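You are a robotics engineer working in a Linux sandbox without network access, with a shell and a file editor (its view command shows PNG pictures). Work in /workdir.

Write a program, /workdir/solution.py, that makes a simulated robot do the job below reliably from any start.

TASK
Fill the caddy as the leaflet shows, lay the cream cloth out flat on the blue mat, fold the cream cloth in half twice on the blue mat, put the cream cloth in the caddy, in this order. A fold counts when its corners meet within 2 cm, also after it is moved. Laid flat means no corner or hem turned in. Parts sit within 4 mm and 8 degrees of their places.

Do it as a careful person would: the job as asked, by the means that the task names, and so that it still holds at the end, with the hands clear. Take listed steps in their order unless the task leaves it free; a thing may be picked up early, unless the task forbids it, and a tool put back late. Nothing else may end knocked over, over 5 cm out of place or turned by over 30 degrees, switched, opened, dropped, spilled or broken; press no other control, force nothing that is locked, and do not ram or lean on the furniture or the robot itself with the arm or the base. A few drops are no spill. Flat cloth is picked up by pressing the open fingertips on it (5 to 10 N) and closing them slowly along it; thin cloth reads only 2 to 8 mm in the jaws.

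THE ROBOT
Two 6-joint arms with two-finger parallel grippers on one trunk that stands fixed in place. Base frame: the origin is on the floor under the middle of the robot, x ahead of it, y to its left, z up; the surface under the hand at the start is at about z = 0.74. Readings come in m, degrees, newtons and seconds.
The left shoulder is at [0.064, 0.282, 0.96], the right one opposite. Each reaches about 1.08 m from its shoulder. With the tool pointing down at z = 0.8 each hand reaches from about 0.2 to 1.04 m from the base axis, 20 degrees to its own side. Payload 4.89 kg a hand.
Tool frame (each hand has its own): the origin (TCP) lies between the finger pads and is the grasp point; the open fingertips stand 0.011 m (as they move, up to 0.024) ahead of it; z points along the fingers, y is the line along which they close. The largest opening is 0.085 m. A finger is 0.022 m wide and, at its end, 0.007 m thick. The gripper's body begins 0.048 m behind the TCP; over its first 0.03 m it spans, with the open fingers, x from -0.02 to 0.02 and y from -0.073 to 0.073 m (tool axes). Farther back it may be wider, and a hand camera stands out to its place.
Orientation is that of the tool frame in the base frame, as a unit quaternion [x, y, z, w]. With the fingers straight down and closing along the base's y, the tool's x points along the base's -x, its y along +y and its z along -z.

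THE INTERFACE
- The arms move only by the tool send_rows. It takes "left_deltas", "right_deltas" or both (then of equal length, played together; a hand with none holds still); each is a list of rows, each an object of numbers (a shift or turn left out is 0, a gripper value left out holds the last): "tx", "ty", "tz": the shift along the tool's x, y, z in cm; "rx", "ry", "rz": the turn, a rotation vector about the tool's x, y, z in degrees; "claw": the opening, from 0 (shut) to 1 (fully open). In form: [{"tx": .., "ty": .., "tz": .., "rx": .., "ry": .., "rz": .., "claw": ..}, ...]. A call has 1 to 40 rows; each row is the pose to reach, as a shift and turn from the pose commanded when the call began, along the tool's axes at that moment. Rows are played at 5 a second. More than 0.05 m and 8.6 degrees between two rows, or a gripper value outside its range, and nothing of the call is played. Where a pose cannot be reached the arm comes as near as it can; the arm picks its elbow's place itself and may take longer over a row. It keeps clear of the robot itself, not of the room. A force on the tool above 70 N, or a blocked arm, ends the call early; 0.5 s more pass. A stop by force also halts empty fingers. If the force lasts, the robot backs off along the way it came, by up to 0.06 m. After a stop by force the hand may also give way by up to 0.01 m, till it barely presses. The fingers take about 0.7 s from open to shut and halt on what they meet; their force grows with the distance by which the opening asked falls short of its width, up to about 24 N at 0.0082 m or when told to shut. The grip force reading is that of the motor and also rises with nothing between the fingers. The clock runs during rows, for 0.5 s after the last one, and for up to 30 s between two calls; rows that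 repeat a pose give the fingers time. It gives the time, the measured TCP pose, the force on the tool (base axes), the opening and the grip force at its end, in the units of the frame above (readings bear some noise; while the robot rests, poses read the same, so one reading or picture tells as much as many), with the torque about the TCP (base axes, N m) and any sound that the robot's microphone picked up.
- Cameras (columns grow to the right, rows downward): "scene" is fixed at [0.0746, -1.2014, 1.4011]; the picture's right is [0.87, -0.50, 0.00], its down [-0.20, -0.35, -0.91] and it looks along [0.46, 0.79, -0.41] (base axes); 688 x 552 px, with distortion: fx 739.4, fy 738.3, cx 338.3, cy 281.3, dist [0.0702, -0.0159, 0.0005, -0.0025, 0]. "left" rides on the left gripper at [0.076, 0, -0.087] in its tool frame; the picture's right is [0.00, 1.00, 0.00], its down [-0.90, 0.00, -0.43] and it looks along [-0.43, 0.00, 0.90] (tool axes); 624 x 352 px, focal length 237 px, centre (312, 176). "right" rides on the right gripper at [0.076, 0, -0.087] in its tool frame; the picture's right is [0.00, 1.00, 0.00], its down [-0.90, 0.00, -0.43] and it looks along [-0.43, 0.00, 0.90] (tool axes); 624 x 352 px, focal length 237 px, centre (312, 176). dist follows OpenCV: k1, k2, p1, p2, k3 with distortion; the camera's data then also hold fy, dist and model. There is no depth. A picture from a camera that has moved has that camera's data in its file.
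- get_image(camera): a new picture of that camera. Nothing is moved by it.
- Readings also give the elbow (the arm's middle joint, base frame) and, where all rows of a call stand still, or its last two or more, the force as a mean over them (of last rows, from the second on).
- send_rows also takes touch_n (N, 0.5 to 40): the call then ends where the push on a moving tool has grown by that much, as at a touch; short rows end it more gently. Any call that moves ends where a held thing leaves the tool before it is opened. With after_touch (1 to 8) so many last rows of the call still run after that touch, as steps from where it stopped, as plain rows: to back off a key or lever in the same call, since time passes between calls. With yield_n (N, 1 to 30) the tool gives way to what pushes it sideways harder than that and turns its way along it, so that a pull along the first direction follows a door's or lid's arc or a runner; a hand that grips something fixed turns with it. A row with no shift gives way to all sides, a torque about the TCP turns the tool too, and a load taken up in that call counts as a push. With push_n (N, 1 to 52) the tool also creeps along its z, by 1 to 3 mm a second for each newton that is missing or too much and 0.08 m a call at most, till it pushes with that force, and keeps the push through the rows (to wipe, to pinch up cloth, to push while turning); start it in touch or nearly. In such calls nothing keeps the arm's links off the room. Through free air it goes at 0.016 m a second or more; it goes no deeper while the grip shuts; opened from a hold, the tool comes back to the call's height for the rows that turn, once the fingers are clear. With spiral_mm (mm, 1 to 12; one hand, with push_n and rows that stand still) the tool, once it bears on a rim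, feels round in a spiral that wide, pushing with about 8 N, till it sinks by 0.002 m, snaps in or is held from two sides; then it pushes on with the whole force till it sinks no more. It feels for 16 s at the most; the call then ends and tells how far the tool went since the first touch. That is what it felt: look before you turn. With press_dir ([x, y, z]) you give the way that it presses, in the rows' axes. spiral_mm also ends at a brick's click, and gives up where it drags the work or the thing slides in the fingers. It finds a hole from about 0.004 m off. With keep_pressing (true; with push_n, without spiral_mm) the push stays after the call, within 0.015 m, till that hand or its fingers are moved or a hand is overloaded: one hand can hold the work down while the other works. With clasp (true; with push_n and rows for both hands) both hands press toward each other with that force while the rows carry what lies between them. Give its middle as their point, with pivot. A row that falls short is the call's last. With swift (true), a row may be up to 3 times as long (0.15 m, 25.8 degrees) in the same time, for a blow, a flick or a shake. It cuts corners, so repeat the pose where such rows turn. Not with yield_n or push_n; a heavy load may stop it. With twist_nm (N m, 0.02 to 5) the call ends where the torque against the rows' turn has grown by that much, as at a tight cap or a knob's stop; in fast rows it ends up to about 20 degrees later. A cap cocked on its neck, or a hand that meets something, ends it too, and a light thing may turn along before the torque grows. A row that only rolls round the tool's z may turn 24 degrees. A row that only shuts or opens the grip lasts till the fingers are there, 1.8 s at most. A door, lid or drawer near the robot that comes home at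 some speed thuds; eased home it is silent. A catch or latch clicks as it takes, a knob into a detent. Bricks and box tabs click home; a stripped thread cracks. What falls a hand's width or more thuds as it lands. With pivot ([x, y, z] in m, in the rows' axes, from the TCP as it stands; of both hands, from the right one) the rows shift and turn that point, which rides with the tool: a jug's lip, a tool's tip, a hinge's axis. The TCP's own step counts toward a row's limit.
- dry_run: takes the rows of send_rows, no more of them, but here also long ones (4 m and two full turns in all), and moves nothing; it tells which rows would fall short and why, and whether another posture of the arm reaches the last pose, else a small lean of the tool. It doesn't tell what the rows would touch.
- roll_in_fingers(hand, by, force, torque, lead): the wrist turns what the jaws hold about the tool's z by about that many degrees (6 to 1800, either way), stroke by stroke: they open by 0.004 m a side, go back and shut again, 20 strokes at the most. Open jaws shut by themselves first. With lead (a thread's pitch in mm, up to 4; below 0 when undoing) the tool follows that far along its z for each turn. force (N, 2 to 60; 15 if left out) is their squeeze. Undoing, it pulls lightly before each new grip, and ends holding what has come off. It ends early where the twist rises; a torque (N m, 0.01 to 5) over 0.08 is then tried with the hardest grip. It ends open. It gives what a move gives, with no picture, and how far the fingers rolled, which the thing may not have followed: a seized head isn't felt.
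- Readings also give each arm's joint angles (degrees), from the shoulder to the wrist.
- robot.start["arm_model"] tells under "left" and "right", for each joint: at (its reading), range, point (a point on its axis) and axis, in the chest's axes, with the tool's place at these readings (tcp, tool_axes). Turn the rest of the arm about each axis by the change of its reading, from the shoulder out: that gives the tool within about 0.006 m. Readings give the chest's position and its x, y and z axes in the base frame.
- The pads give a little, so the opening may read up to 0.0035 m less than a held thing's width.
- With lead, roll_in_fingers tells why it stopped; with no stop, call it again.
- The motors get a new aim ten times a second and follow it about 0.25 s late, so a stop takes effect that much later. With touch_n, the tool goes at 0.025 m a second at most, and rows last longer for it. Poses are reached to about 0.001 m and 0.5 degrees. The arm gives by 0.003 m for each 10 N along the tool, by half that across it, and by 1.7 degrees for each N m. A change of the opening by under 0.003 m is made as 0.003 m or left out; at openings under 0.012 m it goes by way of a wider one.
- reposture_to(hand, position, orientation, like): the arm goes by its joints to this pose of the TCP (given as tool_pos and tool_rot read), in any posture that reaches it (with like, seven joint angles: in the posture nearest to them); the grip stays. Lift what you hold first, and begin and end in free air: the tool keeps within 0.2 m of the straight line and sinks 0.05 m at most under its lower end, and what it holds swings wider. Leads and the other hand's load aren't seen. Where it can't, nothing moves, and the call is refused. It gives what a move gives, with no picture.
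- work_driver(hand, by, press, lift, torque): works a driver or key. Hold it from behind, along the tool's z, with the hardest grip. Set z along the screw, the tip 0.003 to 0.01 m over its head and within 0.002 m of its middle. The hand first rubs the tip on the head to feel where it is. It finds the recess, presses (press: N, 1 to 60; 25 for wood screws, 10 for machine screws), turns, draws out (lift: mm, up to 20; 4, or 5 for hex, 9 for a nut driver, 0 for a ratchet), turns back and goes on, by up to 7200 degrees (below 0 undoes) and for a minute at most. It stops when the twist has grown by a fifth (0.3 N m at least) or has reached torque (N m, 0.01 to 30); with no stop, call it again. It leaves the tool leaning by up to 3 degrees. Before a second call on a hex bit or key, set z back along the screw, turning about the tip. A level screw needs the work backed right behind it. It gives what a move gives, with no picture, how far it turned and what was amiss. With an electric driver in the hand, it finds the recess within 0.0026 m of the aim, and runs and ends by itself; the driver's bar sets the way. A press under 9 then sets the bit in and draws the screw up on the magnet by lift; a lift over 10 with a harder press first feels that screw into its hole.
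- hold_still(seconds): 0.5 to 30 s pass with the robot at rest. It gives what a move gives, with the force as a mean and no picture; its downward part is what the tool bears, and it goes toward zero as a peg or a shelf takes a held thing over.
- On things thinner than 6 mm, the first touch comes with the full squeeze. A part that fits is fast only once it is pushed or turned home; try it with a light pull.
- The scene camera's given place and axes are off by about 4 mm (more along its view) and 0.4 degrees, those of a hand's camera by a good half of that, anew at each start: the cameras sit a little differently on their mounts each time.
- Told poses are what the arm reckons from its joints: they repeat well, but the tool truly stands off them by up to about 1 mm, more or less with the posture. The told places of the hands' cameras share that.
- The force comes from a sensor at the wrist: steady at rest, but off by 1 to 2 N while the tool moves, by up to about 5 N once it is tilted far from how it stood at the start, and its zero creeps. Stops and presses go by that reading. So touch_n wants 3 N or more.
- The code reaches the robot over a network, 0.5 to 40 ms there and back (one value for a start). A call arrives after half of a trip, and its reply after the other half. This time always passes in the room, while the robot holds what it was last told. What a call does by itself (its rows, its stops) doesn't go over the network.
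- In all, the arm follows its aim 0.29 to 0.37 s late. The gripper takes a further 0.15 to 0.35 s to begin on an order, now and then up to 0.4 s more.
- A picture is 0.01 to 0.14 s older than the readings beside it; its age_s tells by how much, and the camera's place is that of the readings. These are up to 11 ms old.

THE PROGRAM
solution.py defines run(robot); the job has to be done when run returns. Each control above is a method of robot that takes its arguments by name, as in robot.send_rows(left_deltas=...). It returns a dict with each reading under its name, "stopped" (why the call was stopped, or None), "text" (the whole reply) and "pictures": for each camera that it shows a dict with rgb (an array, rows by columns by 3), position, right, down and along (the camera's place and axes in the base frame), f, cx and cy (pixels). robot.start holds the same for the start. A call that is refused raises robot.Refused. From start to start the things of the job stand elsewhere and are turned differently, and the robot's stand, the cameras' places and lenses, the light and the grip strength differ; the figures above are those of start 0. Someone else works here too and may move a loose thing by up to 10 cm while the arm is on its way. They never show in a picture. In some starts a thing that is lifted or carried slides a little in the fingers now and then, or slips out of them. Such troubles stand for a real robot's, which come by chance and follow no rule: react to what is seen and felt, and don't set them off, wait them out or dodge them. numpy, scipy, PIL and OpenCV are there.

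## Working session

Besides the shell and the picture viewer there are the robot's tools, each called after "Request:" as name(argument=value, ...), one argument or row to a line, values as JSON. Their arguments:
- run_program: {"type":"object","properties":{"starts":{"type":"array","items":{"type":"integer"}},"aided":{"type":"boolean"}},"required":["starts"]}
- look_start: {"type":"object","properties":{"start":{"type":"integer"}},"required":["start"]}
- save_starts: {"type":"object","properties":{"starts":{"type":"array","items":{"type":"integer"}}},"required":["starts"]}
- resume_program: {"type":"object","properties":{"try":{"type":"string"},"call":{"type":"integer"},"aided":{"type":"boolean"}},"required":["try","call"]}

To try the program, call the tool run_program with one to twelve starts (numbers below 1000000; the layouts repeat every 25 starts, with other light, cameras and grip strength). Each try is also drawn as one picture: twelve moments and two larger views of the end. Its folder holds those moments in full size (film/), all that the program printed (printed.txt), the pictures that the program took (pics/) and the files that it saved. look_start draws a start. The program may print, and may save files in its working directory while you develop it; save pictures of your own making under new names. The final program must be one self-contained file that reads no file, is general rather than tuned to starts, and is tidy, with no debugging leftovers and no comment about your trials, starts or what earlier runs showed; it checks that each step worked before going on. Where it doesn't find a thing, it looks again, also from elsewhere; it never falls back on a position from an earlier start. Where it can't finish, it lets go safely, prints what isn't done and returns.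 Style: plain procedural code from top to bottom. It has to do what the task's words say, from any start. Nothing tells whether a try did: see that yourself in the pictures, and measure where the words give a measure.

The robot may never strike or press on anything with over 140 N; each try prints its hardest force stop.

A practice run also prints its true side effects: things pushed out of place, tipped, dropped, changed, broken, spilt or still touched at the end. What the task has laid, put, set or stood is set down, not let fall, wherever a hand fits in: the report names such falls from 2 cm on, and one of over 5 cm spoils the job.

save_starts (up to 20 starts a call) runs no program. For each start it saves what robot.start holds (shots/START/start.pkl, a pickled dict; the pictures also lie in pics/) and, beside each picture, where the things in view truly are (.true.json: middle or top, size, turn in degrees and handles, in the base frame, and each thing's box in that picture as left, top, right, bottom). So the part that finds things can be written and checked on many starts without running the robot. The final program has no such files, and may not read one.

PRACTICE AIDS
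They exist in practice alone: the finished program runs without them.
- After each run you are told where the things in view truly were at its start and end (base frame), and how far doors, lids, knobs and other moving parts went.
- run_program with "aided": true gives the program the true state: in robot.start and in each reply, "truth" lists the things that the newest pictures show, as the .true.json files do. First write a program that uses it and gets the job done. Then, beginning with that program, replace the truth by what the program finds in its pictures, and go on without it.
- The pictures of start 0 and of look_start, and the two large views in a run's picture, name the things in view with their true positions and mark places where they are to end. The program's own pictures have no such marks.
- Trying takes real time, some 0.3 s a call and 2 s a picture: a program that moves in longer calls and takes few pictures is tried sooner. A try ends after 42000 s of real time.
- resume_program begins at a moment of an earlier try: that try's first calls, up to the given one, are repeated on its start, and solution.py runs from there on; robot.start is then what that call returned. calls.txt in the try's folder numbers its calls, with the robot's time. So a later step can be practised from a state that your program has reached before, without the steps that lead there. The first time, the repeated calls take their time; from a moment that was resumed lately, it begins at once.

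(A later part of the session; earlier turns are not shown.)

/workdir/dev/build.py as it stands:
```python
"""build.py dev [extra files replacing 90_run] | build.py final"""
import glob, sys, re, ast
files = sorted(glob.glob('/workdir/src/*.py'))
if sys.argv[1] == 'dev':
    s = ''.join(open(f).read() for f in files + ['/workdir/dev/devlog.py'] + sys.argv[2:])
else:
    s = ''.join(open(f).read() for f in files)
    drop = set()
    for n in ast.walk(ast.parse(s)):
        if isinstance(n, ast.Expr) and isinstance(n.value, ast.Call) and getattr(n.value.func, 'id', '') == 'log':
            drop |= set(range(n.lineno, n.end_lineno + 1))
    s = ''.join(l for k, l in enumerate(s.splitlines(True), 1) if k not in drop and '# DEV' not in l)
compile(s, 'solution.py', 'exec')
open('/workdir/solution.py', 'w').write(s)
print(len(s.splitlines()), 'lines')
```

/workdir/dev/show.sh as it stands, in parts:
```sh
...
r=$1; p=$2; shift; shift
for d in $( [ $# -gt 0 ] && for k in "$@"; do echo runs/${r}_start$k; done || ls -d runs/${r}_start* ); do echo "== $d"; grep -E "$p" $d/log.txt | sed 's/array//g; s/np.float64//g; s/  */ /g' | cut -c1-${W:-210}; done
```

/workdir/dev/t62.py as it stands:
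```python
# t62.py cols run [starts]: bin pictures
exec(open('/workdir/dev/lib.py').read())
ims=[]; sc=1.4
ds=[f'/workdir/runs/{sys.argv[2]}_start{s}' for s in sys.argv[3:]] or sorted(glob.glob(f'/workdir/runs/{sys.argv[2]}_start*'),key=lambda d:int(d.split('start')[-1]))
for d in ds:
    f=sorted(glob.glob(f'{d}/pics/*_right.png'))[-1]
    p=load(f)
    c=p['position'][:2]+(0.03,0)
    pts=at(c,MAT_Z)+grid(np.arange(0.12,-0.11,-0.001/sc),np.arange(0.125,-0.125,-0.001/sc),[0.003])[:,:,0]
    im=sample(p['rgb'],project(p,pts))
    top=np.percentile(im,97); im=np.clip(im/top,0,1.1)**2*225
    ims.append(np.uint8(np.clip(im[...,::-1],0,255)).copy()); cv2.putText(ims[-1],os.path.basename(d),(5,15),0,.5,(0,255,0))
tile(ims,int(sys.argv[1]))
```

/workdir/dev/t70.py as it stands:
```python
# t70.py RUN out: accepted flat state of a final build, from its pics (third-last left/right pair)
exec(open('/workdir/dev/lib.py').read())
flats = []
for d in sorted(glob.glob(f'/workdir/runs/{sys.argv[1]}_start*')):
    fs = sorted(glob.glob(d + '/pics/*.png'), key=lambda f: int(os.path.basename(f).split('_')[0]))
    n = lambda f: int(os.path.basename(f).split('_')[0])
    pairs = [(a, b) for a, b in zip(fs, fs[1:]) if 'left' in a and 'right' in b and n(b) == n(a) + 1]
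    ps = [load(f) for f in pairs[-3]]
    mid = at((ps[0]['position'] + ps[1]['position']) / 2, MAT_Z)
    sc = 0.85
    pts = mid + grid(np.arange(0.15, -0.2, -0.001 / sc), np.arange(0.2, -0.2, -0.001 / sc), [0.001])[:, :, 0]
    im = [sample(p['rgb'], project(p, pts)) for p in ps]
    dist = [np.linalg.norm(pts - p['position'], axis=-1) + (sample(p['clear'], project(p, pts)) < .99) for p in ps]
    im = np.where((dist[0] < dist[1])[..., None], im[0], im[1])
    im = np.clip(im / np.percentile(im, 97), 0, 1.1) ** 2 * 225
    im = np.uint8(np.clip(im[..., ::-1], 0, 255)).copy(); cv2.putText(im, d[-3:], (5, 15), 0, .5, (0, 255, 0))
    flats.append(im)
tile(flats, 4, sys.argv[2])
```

```bash
cd /workdir && for d in 102_start242 096_start208 101_start215 097_start212 101_start227; do echo $d $(grep -E "overhang|scooped|hold\?|SETTLED|turned| laid | END " runs/$d/log.txt | tail -6 | sed -E 's/np.float64//g; s/at \[.*top [0-9.]+//; s/ +/ /g' | cut -c1-70 | tr '\n' '|'); done; grep -E " END .*SPREAD ([2-9][0-9]|1[0-9][0-9])" runs/{088,089,09?,1??}_*/log.txt 2>/dev/null | sed -E 's/at \[.*top [0-9.]+//'
```

```text
102_start242 184.5 scooped SPREAD 6| 184.5 hold? [(0.004, array(4.))]| 187.0 turned [-0.0938 0.226 0.0097] SPREAD 6| 193.2 laid 0.0033 SPREAD 6| 193.2 hold? [(0.0033, array(45.5))]| 200.5 END SPREAD 10|
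096_start208 445.0 scooped SPREAD 8| 445.0 hold? [(0.0044, array(4.6))]| 448.7 turned [-0.0903 0.3625 0.0107] SPREAD 8| 455.9 laid 0.0036 SPREAD 9| 455.9 hold? [(0.0036, array(37.6))]| 462.1 END SPREAD 9|
101_start215 472.3 scooped SPREAD 11| 472.3 hold? [(0.004, array(5.5))]| 474.8 turned [-0.0933 0.3666 0.0094] SPREAD 11| 482.9 laid 0.004 SPREAD 11| 482.9 hold? [(0.004, array(4.8))]| 490.3 END SPREAD 12|
097_start212 548.1 scooped SPREAD 94| 548.1 hold? [(0.0079, array(8.9))]| 550.5 turned [-0.0932 0.4306 0.0106] SPREAD 85| 559.0 laid 0.0079 SPREAD 100| 559.0 hold? [(0.0079, array(8.9))]| 566.2 END SPREAD 102|
101_start227 542.8 scooped SPREAD 9| 542.8 hold? [(0.0036, array(12.3))]| 546.3 turned [-0.0935 0.2975 0.0105] SPREAD 8| 553.4 laid 0.0028 SPREAD 11| 553.4 hold? [(0.0028, array(42.8))]| 560.8 END SPREAD 9|
runs/091_start200/log.txt: 525.6   END  SPREAD 22
runs/092_start200/log.txt: 520.1   END  SPREAD 24
runs/096_start209/log.txt: 463.1   END  SPREAD 20
runs/096_start212/log.txt: 557.9   END  SPREAD 23
runs/097_start212/log.txt: 566.2   END  SPREAD 102
runs/098_start212/log.txt: 561.0   END  SPREAD 109
```

```bash
cd /workdir && python3 dev/build.py final && awk 'length>120{print FILENAME": "FNR}' solution.py; grep -nE "log\(|DEV|dump|truth|cloth_report|open\(|os\." solution.py | grep -v "np.log"; cp solution.py dev/final_116.py
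```

```text
1580 lines
49:# Means and spreads of log(red/green), log(blue/green) and log brightness relative to the table's.
```

Request:
run_program(
  starts=[527,528,531,552,553,537,526,529,530,532,534,536],
)

```text
start 527: the program ran to its end; ended at 496 s after 239 calls; force stops 0; side effects: none; picture: runs/116_start527/film.png
truly, at the start (base frame, m): blue starch bottle middle [0.777, 0.313, 0.803], turned -34.0 degrees; yellow stain stick middle [0.881, 0.375, 0.786], turned 103.0 degrees; round clothes brush middle [0.865, 0.235, 0.793], turned -140.0 degrees; green lint roll middle [1.036, 0.256, 0.79], turned 7.0 degrees; orange stopper middle [0.704, 0.453, 0.752], turned 163.0 degrees; cream cloth middle [0.638, 0.274, 0.752], its own corners [[0.55, 0.393, 0.743], [0.557, 0.166, 0.741], [0.689, 0.156, 0.741], [0.715, 0.388, 0.741]], 41% lying open; blue mat top [0.725, -0.055, 0.744], turned -90.0 degrees; caddy top [0.673, -0.425, 0.744], turned -90.0 degrees
truly, at the end (base frame, m): blue starch bottle middle [0.819, -0.33, 0.808], turned 10.0 degrees; yellow stain stick middle [0.818, -0.391, 0.791], turned 148.0 degrees; round clothes brush middle [0.818, -0.452, 0.798], turned -98.0 degrees; green lint roll middle [0.821, -0.517, 0.795], turned 54.0 degrees; orange stopper middle [0.821, -0.517, 0.843], turned -153.0 degrees; cream cloth middle [0.68, -0.423, 0.75], its own corners [[0.656, -0.525, 0.75], [0.665, -0.522, 0.751], [0.658, -0.52, 0.746], [0.658, -0.519, 0.748]], 26% lying open; blue mat top [0.725, -0.055, 0.744], turned -90.0 degrees; caddy top [0.673, -0.425, 0.744], turned -90.0 degrees; caddy middle [0.71, -0.425, 0.772], turned -90.0 degrees
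Done.

start 528: the program ran to its end; ended at 623 s after 319 calls; force stops 0; side effects: none; picture: runs/116_start528/film.png
truly, at the start (base frame, m): blue starch bottle middle [0.954, 0.144, 0.803], turned -94.0 degrees; yellow stain stick middle [0.859, 0.247, 0.786], turned 133.0 degrees; round clothes brush middle [0.648, 0.442, 0.793], turned -176.0 degrees; green lint roll middle [0.838, 0.319, 0.79], turned -29.0 degrees; orange stopper middle [0.938, 0.276, 0.752], turned 30.0 degrees; cream cloth middle [0.638, 0.274, 0.752], its own corners [[0.55, 0.393, 0.743], [0.557, 0.166, 0.741], [0.689, 0.156, 0.741], [0.715, 0.388, 0.741]], 41% lying open; blue mat top [0.725, -0.055, 0.744], turned -90.0 degrees; caddy top [0.673, -0.425, 0.744], turned -90.0 degrees
truly, at the end (base frame, m): blue starch bottle middle [0.819, -0.332, 0.808], turned -48.0 degrees; yellow stain stick middle [0.818, -0.39, 0.791], turned 178.0 degrees; round clothes brush middle [0.818, -0.452, 0.798], turned -131.0 degrees; green lint roll middle [0.821, -0.516, 0.795], turned 18.0 degrees; orange stopper middle [0.822, -0.516, 0.843], turned 70.0 degrees; cream cloth middle [0.681, -0.423, 0.749], its own corners [[0.657, -0.527, 0.746], [0.663, -0.522, 0.748], [0.66, -0.522, 0.746], [0.655, -0.521, 0.746]], 26% lying open; blue mat top [0.725, -0.055, 0.744], turned -90.0 degrees; caddy top [0.673, -0.425, 0.744], turned -90.0 degrees; caddy middle [0.71, -0.425, 0.772], turned -90.0 degrees
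Trying again: the stopper is not in the fingers
Done.

start 531: the program ran to its end; ended at 562 s after 282 calls; force stops 0; side effects: none; picture: runs/116_start531/film.png
truly, at the start (base frame, m): blue starch bottle middle [1.03, 0.228, 0.803], turned 91.0 degrees; yellow stain stick middle [0.815, 0.379, 0.786], turned 153.0 degrees; round clothes brush middle [0.958, 0.242, 0.793], turned 84.0 degrees; green lint roll middle [0.954, 0.357, 0.79], turned 74.0 degrees; orange stopper middle [0.817, 0.234, 0.752], turned -113.0 degrees; cream cloth middle [0.666, 0.322, 0.739], its own corners [[0.543, 0.481, 0.688], [0.544, 0.143, 0.73], [0.819, 0.182, 0.742], [0.781, 0.501, 0.741]], 93% lying open; blue mat top [0.775, -0.055, 0.744], turned -90.0 degrees; caddy top [0.723, -0.425, 0.744], turned -90.0 degrees
truly, at the end (base frame, m): blue starch bottle middle [0.868, -0.332, 0.808], turned 135.0 degrees; yellow stain stick middle [0.868, -0.39, 0.791], turned -162.0 degrees; round clothes brush middle [0.868, -0.452, 0.798], turned 129.0 degrees; green lint roll middle [0.871, -0.516, 0.795], turned 126.0 degrees; orange stopper middle [0.871, -0.517, 0.843], turned -68.0 degrees; cream cloth middle [0.728, -0.421, 0.749], its own corners [[0.707, -0.526, 0.746], [0.713, -0.52, 0.748], [0.709, -0.523, 0.746], [0.703, -0.517, 0.746]], 26% lying open; blue mat top [0.775, -0.055, 0.744], turned -90.0 degrees; caddy top [0.723, -0.425, 0.744], turned -90.0 degrees; caddy middle [0.76, -0.425, 0.772], turned -90.0 degrees
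Trying again: the cloth lay on the stopper
Done.

start 552: the program ran to its end; ended at 585 s after 284 calls; force stops 0; side effects: none; picture: runs/116_start552/film.png
truly, at the start (base frame, m): blue starch bottle middle [0.777, 0.313, 0.803], turned -34.0 degrees; yellow stain stick middle [0.881, 0.375, 0.786], turned 103.0 degrees; round clothes brush middle [0.865, 0.235, 0.793], turned -140.0 degrees; green lint roll middle [1.036, 0.256, 0.79], turned 7.0 degrees; orange stopper middle [0.704, 0.453, 0.752], turned 163.0 degrees; cream cloth middle [0.638, 0.274, 0.752], its own corners [[0.55, 0.393, 0.743], [0.557, 0.166, 0.741], [0.689, 0.156, 0.741], [0.715, 0.388, 0.741]], 41% lying open; blue mat top [0.725, -0.055, 0.744], turned -90.0 degrees; caddy top [0.673, -0.425, 0.744], turned -90.0 degrees
truly, at the end (base frame, m): blue starch bottle middle [0.818, -0.331, 0.808], turned 11.0 degrees; yellow stain stick middle [0.817, -0.391, 0.791], turned 148.0 degrees; round clothes brush middle [0.818, -0.452, 0.798], turned -95.0 degrees; green lint roll middle [0.821, -0.516, 0.795], turned 54.0 degrees; orange stopper middle [0.82, -0.515, 0.843], turned -151.0 degrees; cream cloth middle [0.681, -0.425, 0.75], its own corners [[0.649, -0.526, 0.751], [0.659, -0.522, 0.752], [0.65, -0.519, 0.747], [0.649, -0.52, 0.749]], 26% lying open; blue mat top [0.725, -0.055, 0.744], turned -90.0 degrees; caddy top [0.673, -0.425, 0.744], turned -90.0 degrees; caddy middle [0.71, -0.425, 0.772], turned -90.0 degrees
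Trying again: the stopper is not in the fingers
Done.

start 553: the program ran to its end; ended at 675 s after 337 calls; force stops 0; side effects: none; picture: runs/116_start553/film.png
truly, at the start (base frame, m): blue starch bottle middle [0.954, 0.144, 0.803], turned -94.0 degrees; yellow stain stick middle [0.859, 0.247, 0.786], turned 133.0 degrees; round clothes brush middle [0.648, 0.442, 0.793], turned -176.0 degrees; green lint roll middle [0.838, 0.319, 0.79], turned -29.0 degrees; orange stopper middle [0.938, 0.276, 0.752], turned 30.0 degrees; cream cloth middle [0.638, 0.274, 0.752], its own corners [[0.55, 0.393, 0.743], [0.557, 0.166, 0.741], [0.689, 0.156, 0.741], [0.715, 0.388, 0.741]], 41% lying open; blue mat top [0.725, -0.055, 0.744], turned -90.0 degrees; caddy top [0.673, -0.425, 0.744], turned -90.0 degrees; caddy middle [0.71, -0.425, 0.772], turned -90.0 degrees
truly, at the end (base frame, m): blue starch bottle middle [0.818, -0.332, 0.808], turned -100.0 degrees; yellow stain stick middle [0.818, -0.391, 0.791], turned 179.0 degrees; round clothes brush middle [0.818, -0.452, 0.798], turned -132.0 degrees; green lint roll middle [0.821, -0.516, 0.795], turned 28.0 degrees; orange stopper middle [0.821, -0.517, 0.843], turned 77.0 degrees; cream cloth middle [0.685, -0.423, 0.749], its own corners [[0.649, -0.526, 0.746], [0.659, -0.52, 0.748], [0.658, -0.52, 0.746], [0.646, -0.515, 0.746]], 27% lying open; blue mat top [0.725, -0.055, 0.744], turned -90.0 degrees; caddy top [0.673, -0.425, 0.744], turned -90.0 degrees; caddy middle [0.71, -0.425, 0.772], turned -90.0 degrees
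Trying again: stopped in row 3 (left hand): the held thing left the tool; the commanded pose is now the measured one
Trying again: stopped in row 11 (right hand): the held thing left the tool; the commanded pose is now the measured one
Done.

start 537: the program ran to its end; ended at 606 s after 320 calls; force stops 0; side effects: none; picture: runs/116_start537/film.png
truly, at the start (base frame, m): blue starch bottle middle [0.741, 0.278, 0.803], turned -4.0 degrees; yellow stain stick middle [0.724, 0.197, 0.786], turned -21.0 degrees; round clothes brush middle [0.916, 0.401, 0.793], turned -78.0 degrees; green lint roll middle [0.827, 0.376, 0.79], turned -71.0 degrees; cream cloth middle [0.569, 0.336, 0.741], its own corners [[0.445, 0.515, 0.716], [0.442, 0.177, 0.707], [0.702, 0.164, 0.741], [0.695, 0.502, 0.741]], 94% lying open; blue mat top [0.675, -0.055, 0.744], turned -90.0 degrees; caddy top [0.623, -0.425, 0.744], turned -90.0 degrees; caddy middle [0.66, -0.425, 0.772], turned -90.0 degrees
truly, at the end (base frame, m): blue starch bottle middle [0.768, -0.332, 0.808], turned 42.0 degrees; yellow stain stick middle [0.768, -0.39, 0.791], turned 26.0 degrees; round clothes brush middle [0.768, -0.452, 0.798], turned -34.0 degrees; green lint roll middle [0.771, -0.516, 0.795], turned -7.0 degrees; orange stopper middle [0.77, -0.517, 0.843], turned 27.0 degrees; cream cloth middle [0.628, -0.423, 0.749], its own corners [[0.607, -0.527, 0.749], [0.616, -0.521, 0.75], [0.608, -0.524, 0.747], [0.605, -0.521, 0.749]], 26% lying open; blue mat top [0.675, -0.055, 0.744], turned -90.0 degrees; caddy top [0.623, -0.425, 0.744], turned -90.0 degrees; caddy middle [0.66, -0.425, 0.772], turned -90.0 degrees; leaflet middle [1.009, -0.211,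 0.873], turned -101.0 degrees
Trying again: stopped in row 10 (right hand): the held thing left the tool; the commanded pose is now the measured one
Trying again: the stopper was not found
Trying again: the stopper was not found
Done.

start 526: the program ran to its end; ended at 454 s after 222 calls; force stops 0; side effects: none; picture: runs/116_start526/film.png
truly, at the start (base frame, m): blue starch bottle middle [0.764, 0.367, 0.803], turned 92.0 degrees; yellow stain stick middle [0.902, 0.242, 0.786], turned 147.0 degrees; round clothes brush middle [0.96, 0.225, 0.793], turned -110.0 degrees; green lint roll middle [0.907, 0.462, 0.79], turned 139.0 degrees; orange stopper middle [0.849, 0.361, 0.752], turned -87.0 degrees; cream cloth middle [0.571, 0.369, 0.739], its own corners [[0.441, 0.545, 0.711], [0.441, 0.204, 0.714], [0.708, 0.199, 0.746], [0.704, 0.54, 0.741]], 99% lying open; blue mat top [0.675, -0.005, 0.744], turned -90.0 degrees; caddy top [0.623, -0.375, 0.744], turned -90.0 degrees; caddy middle [0.66, -0.375, 0.772], turned -90.0 degrees
truly, at the end (base frame, m): blue starch bottle middle [0.769, -0.282, 0.808], turned 136.0 degrees; yellow stain stick middle [0.769, -0.34, 0.791], turned -169.0 degrees; round clothes brush middle [0.768, -0.403, 0.798], turned -64.0 degrees; green lint roll middle [0.771, -0.466, 0.795], turned -175.0 degrees; orange stopper middle [0.771, -0.466, 0.843], turned -43.0 degrees; cream cloth middle [0.627, -0.372, 0.749], its own corners [[0.604, -0.476, 0.747], [0.614, -0.47, 0.748], [0.607, -0.473, 0.746], [0.599, -0.469, 0.747]], 27% lying open; blue mat top [0.675, -0.005, 0.744], turned -90.0 degrees; caddy top [0.623, -0.375, 0.744], turned -90.0 degrees; caddy middle [0.66, -0.375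, 0.772], turned -90.0 degrees
Done.

start 529: the program ran to its end; ended at 442 s after 220 calls; force stops 0; side effects: none; picture: runs/116_start529/film.png
truly, at the start (base frame, m): blue starch bottle middle [0.716, 0.271, 0.803], turned 68.0 degrees; yellow stain stick middle [0.926, 0.381, 0.786], turned 6.0 degrees; round clothes brush middle [0.797, 0.227, 0.793], turned 91.0 degrees; green lint roll middle [0.858, 0.297, 0.79], turned -24.0 degrees; orange stopper middle [0.736, 0.377, 0.752], turned -155.0 degrees; cream cloth middle [0.567, 0.287, 0.739], its own corners [[0.445, 0.455, 0.701], [0.443, 0.12, 0.715], [0.709, 0.124, 0.745], [0.696, 0.456, 0.741]], 94% lying open; blue mat top [0.675, -0.055, 0.744], turned -90.0 degrees; caddy top [0.623, -0.425, 0.744], turned -90.0 degrees; caddy middle [0.66, -0.425, 0.772], turned -90.0 degrees
truly, at the end (base frame, m): blue starch bottle middle [0.768, -0.331, 0.808], turned 112.0 degrees; yellow stain stick middle [0.768, -0.391, 0.791], turned 51.0 degrees; round clothes brush middle [0.768, -0.452, 0.798], turned 136.0 degrees; green lint roll middle [0.771, -0.516, 0.795], turned 18.0 degrees; orange stopper middle [0.771, -0.516, 0.843], turned -111.0 degrees; cream cloth middle [0.624, -0.424, 0.749], its own corners [[0.607, -0.53, 0.746], [0.616, -0.526, 0.747], [0.61, -0.525, 0.746], [0.604, -0.518, 0.746]], 27% lying open; blue mat top [0.675, -0.055, 0.744], turned -90.0 degrees; caddy top [0.623, -0.425, 0.744], turned -90.0 degrees; caddy middle [0.66, -0.425, 0.772], turned -90.0 degrees
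Done.

start 530: the program ran to its end; ended at 462 s after 228 calls; force stops 0; side effects: none; picture: runs/116_start530/film.png
truly, at the start (base frame, m): blue starch bottle middle [0.745, 0.168, 0.803], turned 101.0 degrees; yellow stain stick middle [0.758, 0.246, 0.786], turned 139.0 degrees; round clothes brush middle [0.694, 0.237, 0.793], turned -69.0 degrees; green lint roll middle [0.801, 0.325, 0.79], turned 36.0 degrees; orange stopper middle [0.671, 0.323, 0.752], turned -93.0 degrees; cream cloth middle [0.519, 0.226, 0.739], its own corners [[0.395, 0.396, 0.7], [0.393, 0.056, 0.717], [0.662, 0.062, 0.745], [0.645, 0.403, 0.741]], 96% lying open; blue mat top [0.625, -0.105, 0.744], turned -90.0 degrees; caddy top [0.573, -0.475, 0.744], turned -90.0 degrees; caddy middle [0.61, -0.475, 0.772], turned -90.0 degrees
truly, at the end (base frame, m): blue starch bottle middle [0.718, -0.381, 0.808], turned 146.0 degrees; yellow stain stick middle [0.718, -0.44, 0.791], turned -176.0 degrees; round clothes brush middle [0.719, -0.502, 0.798], turned -24.0 degrees; green lint roll middle [0.721, -0.566, 0.795], turned 82.0 degrees; orange stopper middle [0.72, -0.567, 0.843], turned -48.0 degrees; cream cloth middle [0.576, -0.473, 0.748], its own corners [[0.559, -0.582, 0.747], [0.566, -0.576, 0.748], [0.562, -0.571, 0.746], [0.559, -0.572, 0.747]], 27% lying open; blue mat top [0.625, -0.105, 0.744], turned -90.0 degrees; caddy top [0.573, -0.475, 0.744], turned -90.0 degrees; caddy middle [0.61, -0.475, 0.772], turned -90.0 degrees
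Done.

start 532: the program ran to its end; ended at 468 s after 234 calls; force stops 0; side effects: none; picture: runs/116_start532/film.png
truly, at the start (base frame, m): blue starch bottle middle [0.774, 0.258, 0.803], turned -73.0 degrees; yellow stain stick middle [0.763, 0.402, 0.786], turned -116.0 degrees; round clothes brush middle [0.852, 0.403, 0.793], turned 63.0 degrees; green lint roll middle [0.734, 0.169, 0.79], turned -22.0 degrees; orange stopper middle [0.869, 0.218, 0.752], turned -172.0 degrees; cream cloth middle [0.564, 0.284, 0.738], its own corners [[0.442, 0.468, 0.712], [0.446, 0.127, 0.695], [0.69, 0.106, 0.741], [0.705, 0.447, 0.741]], 95% lying open; blue mat top [0.675, -0.105, 0.744], turned -90.0 degrees; caddy top [0.623, -0.475, 0.744], turned -90.0 degrees; caddy middle [0.66, -0.475, 0.772], turned -90.0 degrees
truly, at the end (base frame, m): blue starch bottle middle [0.768, -0.382, 0.808], turned -28.0 degrees; yellow stain stick middle [0.768, -0.441, 0.791], turned -71.0 degrees; round clothes brush middle [0.768, -0.502, 0.798], turned 107.0 degrees; green lint roll middle [0.771, -0.566, 0.795], turned 18.0 degrees; orange stopper middle [0.771, -0.567, 0.843], turned -128.0 degrees; cream cloth middle [0.626, -0.474, 0.749], its own corners [[0.612, -0.581, 0.746], [0.622, -0.576, 0.747], [0.612, -0.573, 0.746], [0.608, -0.569, 0.746]], 26% lying open; blue mat top [0.675, -0.105, 0.744], turned -90.0 degrees; caddy top [0.623, -0.475, 0.744], turned -90.0 degrees; caddy middle [0.66, -0.475, 0.772], turned -90.0 degrees
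Done.

start 534: the program ran to its end; ended at 504 s after 241 calls; force stops 0; side effects: none; picture: runs/116_start534/film.png
truly, at the start (base frame, m): blue starch bottle middle [0.924, 0.105, 0.803], turned -161.0 degrees; yellow stain stick middle [0.784, 0.079, 0.786], turned 73.0 degrees; round clothes brush middle [0.828, 0.219, 0.793], turned -81.0 degrees; green lint roll middle [0.817, 0.144, 0.79], turned 40.0 degrees; orange stopper middle [0.915, 0.241, 0.752], turned -5.0 degrees; cream cloth middle [0.639, 0.214, 0.74], its own corners [[0.511, 0.404, 0.741], [0.489, 0.065, 0.719], [0.758, 0.03, 0.745], [0.791, 0.369, 0.741]], 100% lying open; blue mat top [0.725, -0.155, 0.744], turned -90.0 degrees; caddy top [0.673, -0.525, 0.744], turned -90.0 degrees; caddy middle [0.71, -0.525, 0.772], turned -90.0 degrees
truly, at the end (base frame, m): blue starch bottle middle [0.817, -0.431, 0.808], turned -116.0 degrees; yellow stain stick middle [0.818, -0.49, 0.791], turned 117.0 degrees; round clothes brush middle [0.818, -0.552, 0.798], turned -36.0 degrees; green lint roll middle [0.821, -0.616, 0.795], turned 95.0 degrees; orange stopper middle [0.821, -0.617, 0.843], turned 36.0 degrees; cream cloth middle [0.678, -0.524, 0.749], its own corners [[0.658, -0.63, 0.747], [0.665, -0.625, 0.748], [0.659, -0.624, 0.746], [0.657, -0.622, 0.746]], 27% lying open; blue mat top [0.725, -0.155, 0.744], turned -90.0 degrees; caddy top [0.673, -0.525, 0.744], turned -90.0 degrees; caddy middle [0.71, -0.525, 0.772], turned -90.0 degrees
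Trying again: stopped in row 10 (right hand): the held thing left the tool; the commanded pose is now the measured one
Trying again: the stopper is not in the fingers
Done.

start 536: the program ran to its end; ended at 479 s after 229 calls; force stops 0; side effects: none; picture: runs/116_start536/film.png
truly, at the start (base frame, m): blue starch bottle middle [0.768, 0.124, 0.803], turned 41.0 degrees; yellow stain stick middle [0.832, 0.078, 0.786], turned 136.0 degrees; round clothes brush middle [0.819, 0.288, 0.793], turned -156.0 degrees; green lint roll middle [0.745, 0.288, 0.79], turned -86.0 degrees; orange stopper middle [0.68, 0.193, 0.752], turned -84.0 degrees; cream cloth middle [0.526, 0.208, 0.74], its own corners [[0.397, 0.397, 0.737], [0.397, 0.06, 0.699], [0.646, 0.027, 0.745], [0.677, 0.364, 0.741]], 100% lying open; blue mat top [0.625, -0.155, 0.744], turned -90.0 degrees; caddy top [0.573, -0.525, 0.744], turned -90.0 degrees; leaflet middle [0.983, -0.261, 0.873], turned -85.0 degrees; caddy middle [0.61, -0.525, 0.772], turned -90.0 degrees
truly, at the end (base frame, m): blue starch bottle middle [0.718, -0.431, 0.808], turned 81.0 degrees; yellow stain stick middle [0.719, -0.491, 0.791], turned -178.0 degrees; round clothes brush middle [0.717, -0.552, 0.798], turned -111.0 degrees; green lint roll middle [0.721, -0.616, 0.795], turned -42.0 degrees; orange stopper middle [0.721, -0.617, 0.843], turned -42.0 degrees; cream cloth middle [0.574, -0.522, 0.749], its own corners [[0.559, -0.629, 0.746], [0.568, -0.624, 0.748], [0.561, -0.622, 0.746], [0.555, -0.62, 0.746]], 27% lying open; blue mat top [0.625, -0.155, 0.744], turned -90.0 degrees; caddy top [0.573, -0.525, 0.744], turned -90.0 degrees; caddy middle [0.61, -0.525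, 0.772], turned -90.0 degrees
Done.
```

```bash
cd /workdir && cmp solution.py dev/final_116.py && python3 dev/t62.py 4 116; python3 dev/t70.py 116 view/b.png; ls view | head -30
```

```text
a.png
b.png
c.png
```

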